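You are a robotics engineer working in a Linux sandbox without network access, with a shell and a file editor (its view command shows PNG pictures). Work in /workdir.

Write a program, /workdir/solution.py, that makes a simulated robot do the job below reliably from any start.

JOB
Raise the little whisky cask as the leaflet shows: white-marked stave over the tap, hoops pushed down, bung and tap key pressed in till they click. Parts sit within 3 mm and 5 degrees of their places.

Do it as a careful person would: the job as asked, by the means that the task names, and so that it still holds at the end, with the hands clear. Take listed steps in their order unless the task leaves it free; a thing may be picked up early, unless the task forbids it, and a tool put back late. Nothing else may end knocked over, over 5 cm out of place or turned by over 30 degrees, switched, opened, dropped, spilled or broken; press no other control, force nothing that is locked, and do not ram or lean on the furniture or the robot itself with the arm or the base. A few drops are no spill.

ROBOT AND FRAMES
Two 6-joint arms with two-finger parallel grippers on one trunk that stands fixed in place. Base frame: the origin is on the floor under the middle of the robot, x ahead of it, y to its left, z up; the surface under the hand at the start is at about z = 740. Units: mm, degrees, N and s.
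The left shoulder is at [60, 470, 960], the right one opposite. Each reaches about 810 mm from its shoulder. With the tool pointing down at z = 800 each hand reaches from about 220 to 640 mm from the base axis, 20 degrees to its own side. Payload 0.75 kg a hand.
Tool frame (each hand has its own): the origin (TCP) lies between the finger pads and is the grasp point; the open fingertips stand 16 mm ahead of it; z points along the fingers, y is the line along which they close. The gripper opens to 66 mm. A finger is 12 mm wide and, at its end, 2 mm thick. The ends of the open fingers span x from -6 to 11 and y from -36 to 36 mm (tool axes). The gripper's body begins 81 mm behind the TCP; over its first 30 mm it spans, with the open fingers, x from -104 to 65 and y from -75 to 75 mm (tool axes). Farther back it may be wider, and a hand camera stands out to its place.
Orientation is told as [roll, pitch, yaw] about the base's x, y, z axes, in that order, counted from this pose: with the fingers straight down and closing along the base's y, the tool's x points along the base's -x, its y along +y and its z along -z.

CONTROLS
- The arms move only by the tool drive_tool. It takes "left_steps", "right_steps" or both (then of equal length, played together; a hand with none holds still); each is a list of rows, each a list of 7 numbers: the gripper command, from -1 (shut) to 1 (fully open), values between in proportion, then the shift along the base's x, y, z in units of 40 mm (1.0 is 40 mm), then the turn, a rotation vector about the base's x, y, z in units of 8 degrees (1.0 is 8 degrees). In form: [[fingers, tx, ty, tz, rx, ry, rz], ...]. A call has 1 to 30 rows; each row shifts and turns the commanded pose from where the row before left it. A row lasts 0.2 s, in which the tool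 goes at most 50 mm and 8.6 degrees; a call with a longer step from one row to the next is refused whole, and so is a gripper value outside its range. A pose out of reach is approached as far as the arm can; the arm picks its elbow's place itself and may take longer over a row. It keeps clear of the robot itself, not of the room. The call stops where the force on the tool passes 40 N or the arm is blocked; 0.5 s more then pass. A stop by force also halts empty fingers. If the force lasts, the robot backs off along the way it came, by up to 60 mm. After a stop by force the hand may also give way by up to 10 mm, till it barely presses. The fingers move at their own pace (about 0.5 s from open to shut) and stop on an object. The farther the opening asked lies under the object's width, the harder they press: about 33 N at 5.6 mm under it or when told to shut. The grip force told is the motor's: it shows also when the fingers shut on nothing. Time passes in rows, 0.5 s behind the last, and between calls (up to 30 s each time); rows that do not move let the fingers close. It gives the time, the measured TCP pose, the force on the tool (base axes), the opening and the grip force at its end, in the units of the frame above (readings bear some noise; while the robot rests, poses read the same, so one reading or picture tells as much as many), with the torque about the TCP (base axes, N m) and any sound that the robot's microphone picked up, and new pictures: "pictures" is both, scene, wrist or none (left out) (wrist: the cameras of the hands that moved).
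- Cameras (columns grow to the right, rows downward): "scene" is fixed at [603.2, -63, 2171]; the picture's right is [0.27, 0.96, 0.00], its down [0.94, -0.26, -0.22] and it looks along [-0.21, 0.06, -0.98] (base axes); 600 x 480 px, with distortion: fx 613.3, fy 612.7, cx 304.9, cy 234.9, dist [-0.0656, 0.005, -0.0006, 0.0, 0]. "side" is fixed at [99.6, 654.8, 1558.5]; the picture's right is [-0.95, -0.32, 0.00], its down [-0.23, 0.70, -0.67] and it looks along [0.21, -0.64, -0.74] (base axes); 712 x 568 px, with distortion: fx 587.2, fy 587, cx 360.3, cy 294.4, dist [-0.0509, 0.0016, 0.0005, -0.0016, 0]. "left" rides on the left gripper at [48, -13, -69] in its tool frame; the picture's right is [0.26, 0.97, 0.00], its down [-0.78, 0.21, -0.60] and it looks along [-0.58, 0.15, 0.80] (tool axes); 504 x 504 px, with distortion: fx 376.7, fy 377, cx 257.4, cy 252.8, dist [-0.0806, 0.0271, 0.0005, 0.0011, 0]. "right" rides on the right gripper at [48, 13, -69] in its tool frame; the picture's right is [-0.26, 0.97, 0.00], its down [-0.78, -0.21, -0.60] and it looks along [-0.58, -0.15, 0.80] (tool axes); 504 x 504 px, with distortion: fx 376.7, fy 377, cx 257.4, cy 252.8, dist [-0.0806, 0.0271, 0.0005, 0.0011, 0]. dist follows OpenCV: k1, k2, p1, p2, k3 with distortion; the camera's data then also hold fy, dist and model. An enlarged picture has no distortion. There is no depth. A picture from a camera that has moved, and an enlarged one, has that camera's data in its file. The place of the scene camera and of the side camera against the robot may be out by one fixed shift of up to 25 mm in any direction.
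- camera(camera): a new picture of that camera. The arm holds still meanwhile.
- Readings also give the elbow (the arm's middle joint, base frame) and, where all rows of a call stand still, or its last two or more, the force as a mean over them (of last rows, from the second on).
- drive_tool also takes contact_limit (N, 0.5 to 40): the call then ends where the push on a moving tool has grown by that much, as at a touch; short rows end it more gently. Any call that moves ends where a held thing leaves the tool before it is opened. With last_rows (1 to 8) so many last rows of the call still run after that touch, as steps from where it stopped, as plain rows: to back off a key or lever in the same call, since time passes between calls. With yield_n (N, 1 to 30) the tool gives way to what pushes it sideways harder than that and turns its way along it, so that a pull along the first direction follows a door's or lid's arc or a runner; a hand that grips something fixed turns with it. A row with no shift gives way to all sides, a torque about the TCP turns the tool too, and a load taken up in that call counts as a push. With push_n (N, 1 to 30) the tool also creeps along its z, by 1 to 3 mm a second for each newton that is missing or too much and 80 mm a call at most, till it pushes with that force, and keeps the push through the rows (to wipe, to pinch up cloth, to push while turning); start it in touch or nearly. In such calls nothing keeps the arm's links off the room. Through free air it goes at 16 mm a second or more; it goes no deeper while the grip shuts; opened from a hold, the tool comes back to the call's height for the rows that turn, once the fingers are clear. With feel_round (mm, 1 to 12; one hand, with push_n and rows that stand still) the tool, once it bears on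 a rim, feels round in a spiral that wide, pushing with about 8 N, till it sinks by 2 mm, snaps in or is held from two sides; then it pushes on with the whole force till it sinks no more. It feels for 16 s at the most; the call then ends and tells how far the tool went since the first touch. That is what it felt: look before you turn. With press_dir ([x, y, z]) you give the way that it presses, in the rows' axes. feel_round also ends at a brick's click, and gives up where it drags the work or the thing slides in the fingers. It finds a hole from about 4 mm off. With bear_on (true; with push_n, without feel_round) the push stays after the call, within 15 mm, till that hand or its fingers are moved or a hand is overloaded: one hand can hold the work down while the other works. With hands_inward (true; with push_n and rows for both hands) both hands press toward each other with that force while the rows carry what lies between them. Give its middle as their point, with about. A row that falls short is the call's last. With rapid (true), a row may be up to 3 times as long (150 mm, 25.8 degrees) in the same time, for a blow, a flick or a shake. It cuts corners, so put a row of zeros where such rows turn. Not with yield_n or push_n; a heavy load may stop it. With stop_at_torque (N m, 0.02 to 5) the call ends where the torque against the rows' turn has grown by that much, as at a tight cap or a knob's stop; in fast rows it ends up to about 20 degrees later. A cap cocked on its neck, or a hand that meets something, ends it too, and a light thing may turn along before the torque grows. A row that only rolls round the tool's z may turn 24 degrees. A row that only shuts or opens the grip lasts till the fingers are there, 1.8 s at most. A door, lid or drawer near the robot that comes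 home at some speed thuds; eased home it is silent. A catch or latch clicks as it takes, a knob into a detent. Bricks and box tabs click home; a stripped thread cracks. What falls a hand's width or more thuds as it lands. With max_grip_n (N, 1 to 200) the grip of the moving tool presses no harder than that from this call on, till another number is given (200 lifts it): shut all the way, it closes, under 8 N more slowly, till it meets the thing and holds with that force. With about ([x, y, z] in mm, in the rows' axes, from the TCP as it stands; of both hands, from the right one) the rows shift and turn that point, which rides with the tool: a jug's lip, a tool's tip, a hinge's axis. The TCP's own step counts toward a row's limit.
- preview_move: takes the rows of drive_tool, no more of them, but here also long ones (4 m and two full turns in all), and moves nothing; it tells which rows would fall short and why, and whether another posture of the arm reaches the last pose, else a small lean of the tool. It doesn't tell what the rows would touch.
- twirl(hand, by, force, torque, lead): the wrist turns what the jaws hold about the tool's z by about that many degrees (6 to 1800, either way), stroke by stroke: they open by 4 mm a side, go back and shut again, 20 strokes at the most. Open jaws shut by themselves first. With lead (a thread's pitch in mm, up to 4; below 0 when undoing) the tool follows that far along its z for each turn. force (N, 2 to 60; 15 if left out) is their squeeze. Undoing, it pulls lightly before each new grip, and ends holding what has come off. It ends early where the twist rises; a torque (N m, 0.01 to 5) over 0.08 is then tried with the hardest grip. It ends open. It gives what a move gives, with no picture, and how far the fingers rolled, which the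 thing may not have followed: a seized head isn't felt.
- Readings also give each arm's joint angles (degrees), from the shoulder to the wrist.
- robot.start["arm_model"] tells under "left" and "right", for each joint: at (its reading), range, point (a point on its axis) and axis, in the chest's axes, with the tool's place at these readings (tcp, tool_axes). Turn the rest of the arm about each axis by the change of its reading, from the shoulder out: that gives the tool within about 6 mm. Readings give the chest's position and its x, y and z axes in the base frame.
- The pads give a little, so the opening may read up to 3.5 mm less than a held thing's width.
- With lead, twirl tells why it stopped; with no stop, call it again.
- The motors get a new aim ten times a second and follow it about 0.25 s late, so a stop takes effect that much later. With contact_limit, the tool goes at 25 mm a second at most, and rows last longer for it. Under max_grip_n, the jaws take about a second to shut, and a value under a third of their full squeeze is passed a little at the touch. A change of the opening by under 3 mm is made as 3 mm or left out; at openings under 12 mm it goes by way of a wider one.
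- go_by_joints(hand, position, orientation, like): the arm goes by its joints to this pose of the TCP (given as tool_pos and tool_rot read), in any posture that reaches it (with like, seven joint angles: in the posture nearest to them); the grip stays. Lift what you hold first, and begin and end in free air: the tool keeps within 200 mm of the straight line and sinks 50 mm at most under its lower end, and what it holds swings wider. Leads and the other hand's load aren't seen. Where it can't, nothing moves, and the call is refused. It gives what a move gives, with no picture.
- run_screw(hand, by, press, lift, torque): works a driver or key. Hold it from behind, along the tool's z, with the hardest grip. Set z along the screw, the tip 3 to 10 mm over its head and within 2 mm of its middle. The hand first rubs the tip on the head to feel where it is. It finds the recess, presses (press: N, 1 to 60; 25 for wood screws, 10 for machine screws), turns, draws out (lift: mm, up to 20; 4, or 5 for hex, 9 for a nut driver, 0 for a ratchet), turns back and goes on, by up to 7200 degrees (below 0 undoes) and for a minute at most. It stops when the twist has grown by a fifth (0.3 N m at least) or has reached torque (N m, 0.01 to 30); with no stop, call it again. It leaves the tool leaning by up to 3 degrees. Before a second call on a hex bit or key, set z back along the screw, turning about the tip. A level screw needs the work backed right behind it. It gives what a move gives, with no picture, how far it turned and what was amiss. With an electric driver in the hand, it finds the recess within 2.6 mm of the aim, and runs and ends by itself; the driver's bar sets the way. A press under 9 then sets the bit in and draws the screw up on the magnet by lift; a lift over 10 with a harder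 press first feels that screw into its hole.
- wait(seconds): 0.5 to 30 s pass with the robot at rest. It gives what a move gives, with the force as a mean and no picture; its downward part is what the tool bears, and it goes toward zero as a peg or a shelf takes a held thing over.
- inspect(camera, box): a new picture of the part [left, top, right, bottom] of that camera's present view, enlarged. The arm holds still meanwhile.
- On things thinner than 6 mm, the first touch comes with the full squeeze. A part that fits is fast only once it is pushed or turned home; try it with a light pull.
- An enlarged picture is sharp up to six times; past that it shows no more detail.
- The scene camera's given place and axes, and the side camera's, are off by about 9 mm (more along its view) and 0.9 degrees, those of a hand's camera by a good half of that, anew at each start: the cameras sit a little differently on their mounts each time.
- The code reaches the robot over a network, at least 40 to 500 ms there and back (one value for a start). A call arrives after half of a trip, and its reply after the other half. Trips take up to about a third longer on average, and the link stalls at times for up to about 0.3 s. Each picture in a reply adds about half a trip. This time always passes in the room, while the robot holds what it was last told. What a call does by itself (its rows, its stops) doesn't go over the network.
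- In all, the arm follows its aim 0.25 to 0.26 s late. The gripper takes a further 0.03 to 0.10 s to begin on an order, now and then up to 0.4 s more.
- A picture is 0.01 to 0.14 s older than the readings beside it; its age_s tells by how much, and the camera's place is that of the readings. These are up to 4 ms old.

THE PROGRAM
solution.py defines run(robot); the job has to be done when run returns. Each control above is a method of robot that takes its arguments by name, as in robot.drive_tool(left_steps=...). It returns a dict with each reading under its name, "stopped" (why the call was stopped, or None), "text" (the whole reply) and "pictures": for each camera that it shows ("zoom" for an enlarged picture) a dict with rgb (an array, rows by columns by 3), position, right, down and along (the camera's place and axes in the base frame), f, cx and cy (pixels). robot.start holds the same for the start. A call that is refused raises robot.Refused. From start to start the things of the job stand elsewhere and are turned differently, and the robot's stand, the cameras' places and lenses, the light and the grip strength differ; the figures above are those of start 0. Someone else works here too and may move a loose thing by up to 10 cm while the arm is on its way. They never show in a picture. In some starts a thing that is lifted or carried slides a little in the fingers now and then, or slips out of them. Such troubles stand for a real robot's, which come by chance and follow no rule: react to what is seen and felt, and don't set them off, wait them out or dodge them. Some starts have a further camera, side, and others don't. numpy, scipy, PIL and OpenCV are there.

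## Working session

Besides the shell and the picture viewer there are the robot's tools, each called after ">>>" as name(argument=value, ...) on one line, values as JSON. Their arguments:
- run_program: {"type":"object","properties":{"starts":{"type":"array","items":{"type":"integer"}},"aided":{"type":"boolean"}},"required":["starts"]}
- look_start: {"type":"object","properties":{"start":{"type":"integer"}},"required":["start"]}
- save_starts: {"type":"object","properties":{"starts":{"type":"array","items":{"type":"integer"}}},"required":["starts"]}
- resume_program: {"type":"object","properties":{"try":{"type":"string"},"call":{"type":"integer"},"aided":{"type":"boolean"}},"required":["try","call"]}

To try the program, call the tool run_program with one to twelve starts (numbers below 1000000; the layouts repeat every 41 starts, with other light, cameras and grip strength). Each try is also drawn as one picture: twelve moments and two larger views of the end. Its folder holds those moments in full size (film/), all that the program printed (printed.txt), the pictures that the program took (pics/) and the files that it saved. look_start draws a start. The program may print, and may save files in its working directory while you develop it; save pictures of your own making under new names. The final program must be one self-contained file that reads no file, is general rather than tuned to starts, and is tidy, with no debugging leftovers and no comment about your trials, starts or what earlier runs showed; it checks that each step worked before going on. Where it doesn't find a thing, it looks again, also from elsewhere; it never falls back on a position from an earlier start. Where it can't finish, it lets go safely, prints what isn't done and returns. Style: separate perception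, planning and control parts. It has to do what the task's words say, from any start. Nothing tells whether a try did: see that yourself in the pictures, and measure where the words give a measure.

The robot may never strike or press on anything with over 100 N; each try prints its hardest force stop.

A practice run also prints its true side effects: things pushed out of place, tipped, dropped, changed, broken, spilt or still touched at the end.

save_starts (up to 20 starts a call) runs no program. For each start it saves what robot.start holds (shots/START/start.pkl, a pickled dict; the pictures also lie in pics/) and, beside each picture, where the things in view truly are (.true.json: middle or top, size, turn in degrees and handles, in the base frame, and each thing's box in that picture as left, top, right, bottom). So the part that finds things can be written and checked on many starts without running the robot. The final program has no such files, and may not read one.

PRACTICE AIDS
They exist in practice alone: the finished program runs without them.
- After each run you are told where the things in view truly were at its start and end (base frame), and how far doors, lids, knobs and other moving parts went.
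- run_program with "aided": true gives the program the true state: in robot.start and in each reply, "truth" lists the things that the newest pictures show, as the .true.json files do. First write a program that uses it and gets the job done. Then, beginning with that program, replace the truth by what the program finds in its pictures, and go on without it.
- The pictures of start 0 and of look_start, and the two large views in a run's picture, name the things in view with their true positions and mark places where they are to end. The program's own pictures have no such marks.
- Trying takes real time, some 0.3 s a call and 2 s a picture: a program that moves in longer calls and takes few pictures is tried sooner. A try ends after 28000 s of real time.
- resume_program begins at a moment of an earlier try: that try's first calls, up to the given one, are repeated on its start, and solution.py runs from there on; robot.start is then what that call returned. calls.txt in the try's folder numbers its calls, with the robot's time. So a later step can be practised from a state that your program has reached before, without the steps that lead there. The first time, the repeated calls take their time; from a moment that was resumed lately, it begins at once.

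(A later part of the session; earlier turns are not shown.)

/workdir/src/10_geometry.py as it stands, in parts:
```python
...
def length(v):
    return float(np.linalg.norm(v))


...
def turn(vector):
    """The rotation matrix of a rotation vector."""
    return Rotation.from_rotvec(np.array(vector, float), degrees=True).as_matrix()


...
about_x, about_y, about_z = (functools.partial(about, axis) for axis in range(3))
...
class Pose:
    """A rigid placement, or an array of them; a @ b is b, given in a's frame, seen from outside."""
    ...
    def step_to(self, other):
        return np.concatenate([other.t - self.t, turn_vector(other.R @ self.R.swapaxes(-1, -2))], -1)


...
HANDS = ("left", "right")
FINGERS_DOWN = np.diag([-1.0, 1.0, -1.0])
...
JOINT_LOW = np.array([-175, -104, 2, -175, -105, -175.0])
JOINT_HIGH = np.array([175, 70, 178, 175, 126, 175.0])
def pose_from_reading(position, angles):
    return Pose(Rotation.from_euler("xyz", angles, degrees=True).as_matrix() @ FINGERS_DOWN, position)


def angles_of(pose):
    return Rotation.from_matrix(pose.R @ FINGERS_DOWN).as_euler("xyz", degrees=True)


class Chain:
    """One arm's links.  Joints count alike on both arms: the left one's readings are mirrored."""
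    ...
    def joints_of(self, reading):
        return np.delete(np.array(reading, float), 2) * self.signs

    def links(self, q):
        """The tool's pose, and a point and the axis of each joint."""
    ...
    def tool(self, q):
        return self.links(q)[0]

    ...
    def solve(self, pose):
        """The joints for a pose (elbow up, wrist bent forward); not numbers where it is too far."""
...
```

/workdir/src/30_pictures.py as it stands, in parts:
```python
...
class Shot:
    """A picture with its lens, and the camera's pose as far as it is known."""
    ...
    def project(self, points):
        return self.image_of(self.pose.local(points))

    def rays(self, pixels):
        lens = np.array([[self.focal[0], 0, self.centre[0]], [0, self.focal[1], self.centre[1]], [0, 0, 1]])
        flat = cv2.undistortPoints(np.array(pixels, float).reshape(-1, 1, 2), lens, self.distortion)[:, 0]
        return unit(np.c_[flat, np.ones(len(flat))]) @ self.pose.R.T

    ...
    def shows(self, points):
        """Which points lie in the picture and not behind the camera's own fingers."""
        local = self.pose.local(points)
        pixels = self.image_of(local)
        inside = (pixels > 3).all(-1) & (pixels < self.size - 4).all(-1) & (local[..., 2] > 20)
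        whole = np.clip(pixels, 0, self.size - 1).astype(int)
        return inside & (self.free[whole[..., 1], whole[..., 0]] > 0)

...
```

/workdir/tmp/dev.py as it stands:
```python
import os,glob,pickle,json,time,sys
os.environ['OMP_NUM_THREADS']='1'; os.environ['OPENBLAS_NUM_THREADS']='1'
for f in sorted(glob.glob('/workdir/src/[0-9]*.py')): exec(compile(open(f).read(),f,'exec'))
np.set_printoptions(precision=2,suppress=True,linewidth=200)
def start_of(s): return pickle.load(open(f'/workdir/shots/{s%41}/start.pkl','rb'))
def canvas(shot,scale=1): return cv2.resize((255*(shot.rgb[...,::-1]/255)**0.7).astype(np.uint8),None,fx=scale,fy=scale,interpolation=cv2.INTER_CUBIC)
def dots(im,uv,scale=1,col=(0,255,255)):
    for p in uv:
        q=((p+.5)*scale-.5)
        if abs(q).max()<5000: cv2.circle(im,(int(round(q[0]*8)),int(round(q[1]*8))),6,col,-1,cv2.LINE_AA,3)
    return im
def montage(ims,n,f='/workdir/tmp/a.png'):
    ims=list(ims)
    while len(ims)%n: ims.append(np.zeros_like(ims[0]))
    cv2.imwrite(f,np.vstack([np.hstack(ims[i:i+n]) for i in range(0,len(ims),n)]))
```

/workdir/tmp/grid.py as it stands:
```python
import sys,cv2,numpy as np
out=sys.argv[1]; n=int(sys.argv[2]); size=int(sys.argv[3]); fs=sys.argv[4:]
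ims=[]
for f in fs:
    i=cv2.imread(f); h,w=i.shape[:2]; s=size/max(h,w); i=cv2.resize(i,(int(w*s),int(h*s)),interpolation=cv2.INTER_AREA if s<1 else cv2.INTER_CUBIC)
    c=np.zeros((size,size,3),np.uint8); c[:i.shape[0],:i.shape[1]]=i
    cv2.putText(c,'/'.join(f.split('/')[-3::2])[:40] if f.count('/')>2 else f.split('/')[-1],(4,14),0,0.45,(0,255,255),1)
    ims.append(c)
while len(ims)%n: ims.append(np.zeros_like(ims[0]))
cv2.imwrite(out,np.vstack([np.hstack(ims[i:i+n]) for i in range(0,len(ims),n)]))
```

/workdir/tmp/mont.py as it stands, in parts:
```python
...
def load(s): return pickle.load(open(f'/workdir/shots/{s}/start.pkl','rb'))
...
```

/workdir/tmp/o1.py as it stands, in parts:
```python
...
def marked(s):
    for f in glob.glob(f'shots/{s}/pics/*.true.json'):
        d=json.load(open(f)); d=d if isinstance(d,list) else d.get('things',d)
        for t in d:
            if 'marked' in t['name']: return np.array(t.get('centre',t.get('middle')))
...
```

View /workdir/tmp/a.png

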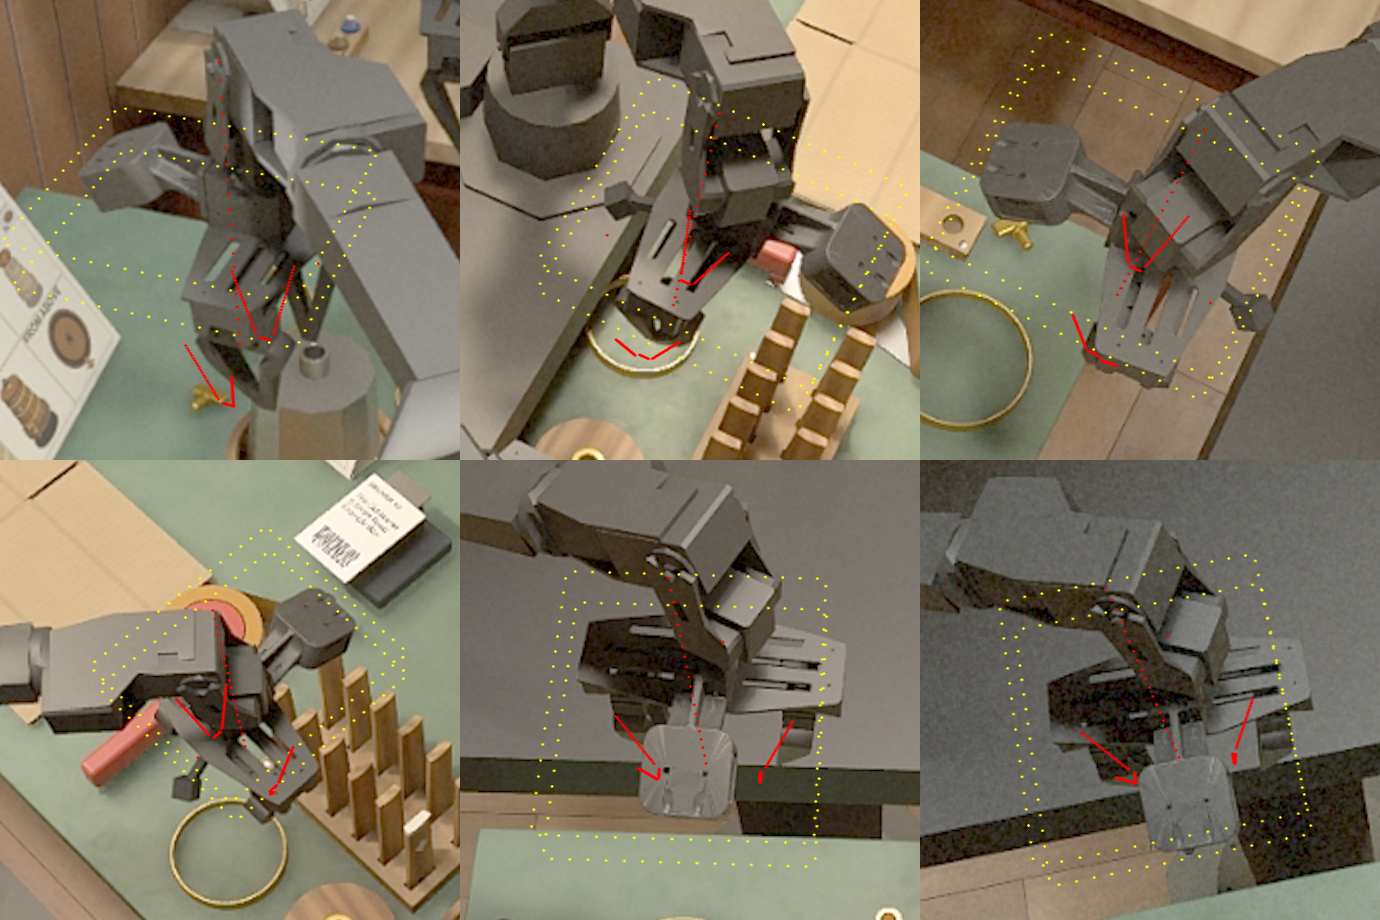

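```bash
cd /workdir
cat src/10_geometry.py > solution.py && cat >> solution.py <<'E'

import pickle
def run(robot):
    r=robot.start; rng=np.random.default_rng(int(abs(r['left_tool_pos'][0]*10))); log=[]
    ch={h:Chain(h,r) for h in HANDS}; cmd={}
    for h in HANDS:
        P=pose_from_reading(r[h+'_tool_pos'],r[h+'_tool_rot']); cmd[h]=ch[h].solve(P)
        rr=robot.go_by_joints(hand=h,position=list(map(float,P.t)),orientation=list(map(float,angles_of(P))),like=list(r[h+'_joint angles']))
        print(rr['time_s'],rr[h+'_tool_pos'],P.t)
    def rows_of(h,q,n,still=2):
        P=ch[h].tool(cmd[h]+(q-cmd[h])*np.linspace(0,1,n+1)[:,None]); S=P[:-1].step_to(P[1:])
        return [[1]+list(map(float,s/np.r_[40,40,40,8,8,8])) for s in S]+[[1,0,0,0,0,0,0]]*still
    def go(Q,still=2,tag=''):
        n=int(max(max(1,np.ceil(length(ch[h].tool(q).t-ch[h].tool(cmd[h]).t)/28),np.ceil(np.abs(q-cmd[h]).sum()/8)) for h,q in Q.items()))
        R={h:rows_of(h,q,n,still) for h,q in Q.items()}
        for i in range(0,n+still,30):
            r=robot.drive_tool(**{h+'_steps':R[h][i:i+30] for h in Q})
            if r['stopped']: print(r['stopped'])
        cmd.update(Q); log.append((dict(cmd),tag,{k:v for k,v in r.items() if k not in('truth','pictures')}))
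    def draw(h):
        s=1 if h=='left' else -1
        while 1:
            P=Pose(turn(np.r_[rng.normal(0,20,2),0])@about_z(rng.uniform(-180,180))@FINGERS_DOWN,(rng.uniform(250,520),s*rng.uniform(170,420),rng.uniform(1000,1060)))
            q=ch[h].solve(P)
            if np.isnan(q).any() or (q<JOINT_LOW+10).any() or (q>JOINT_HIGH-10).any() or q[2]<28 or q[4]<25 or q[4]>100 or abs(q[3])>70 or abs(q[5]-cmd[h][5])>120: continue
            if ch[h].tool(cmd[h]+(q-cmd[h])*np.linspace(0,1,10)[:,None]).t[:,2].min()>990: return q
    for k in range(14):
        go({h:draw(h) for h in HANDS},tag='big')
        if k%2: go(dict(cmd),tag='rest')
        go({h:cmd[h]+rng.choice([-2,2.],6) for h in HANDS},still=[0,1,2][k%3],tag='mid')
        go(dict(cmd),tag='rest')
        d={h:rng.choice([-.25,.25],6) for h in HANDS}
        if k%4==0:
            for i in range(6): go({h:cmd[h]+d[h] for h in HANDS},tag='small')
    pickle.dump(log,open('log.pkl','wb'))
    h='left'; go({'right':np.array([0,-30,100,0,90,0.])}); go({h:np.array([-30,-10,75,0,90,0.])})
    with open('prev.txt','w') as f:
        for j6 in (-170,-150,-120,-90,-45,0,45,90,120,150,170):
            for j5 in (100,108,116,124):
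                q=np.array([-30,-10,75,0,j5,j6]); P=ch[h].tool(cmd[h]+(q-cmd[h])*np.linspace(0,1,7)[:,None]); S=P[:-1].step_to(P[1:])
                t=robot.preview_move(left_steps=[[1]+list(map(float,s/np.r_[40,40,40,8,8,8])) for s in S])['text']
                print(j5,j6,t[:330].replace('\n',' '),file=f)
E
```

```text
(no output)
```

>>> run_program(starts=[1,2,6])

```text
start 1: the simulator could not run this start; take another

start 2: the simulator could not run this start; take another

start 6: the simulator could not run this start; take another
```

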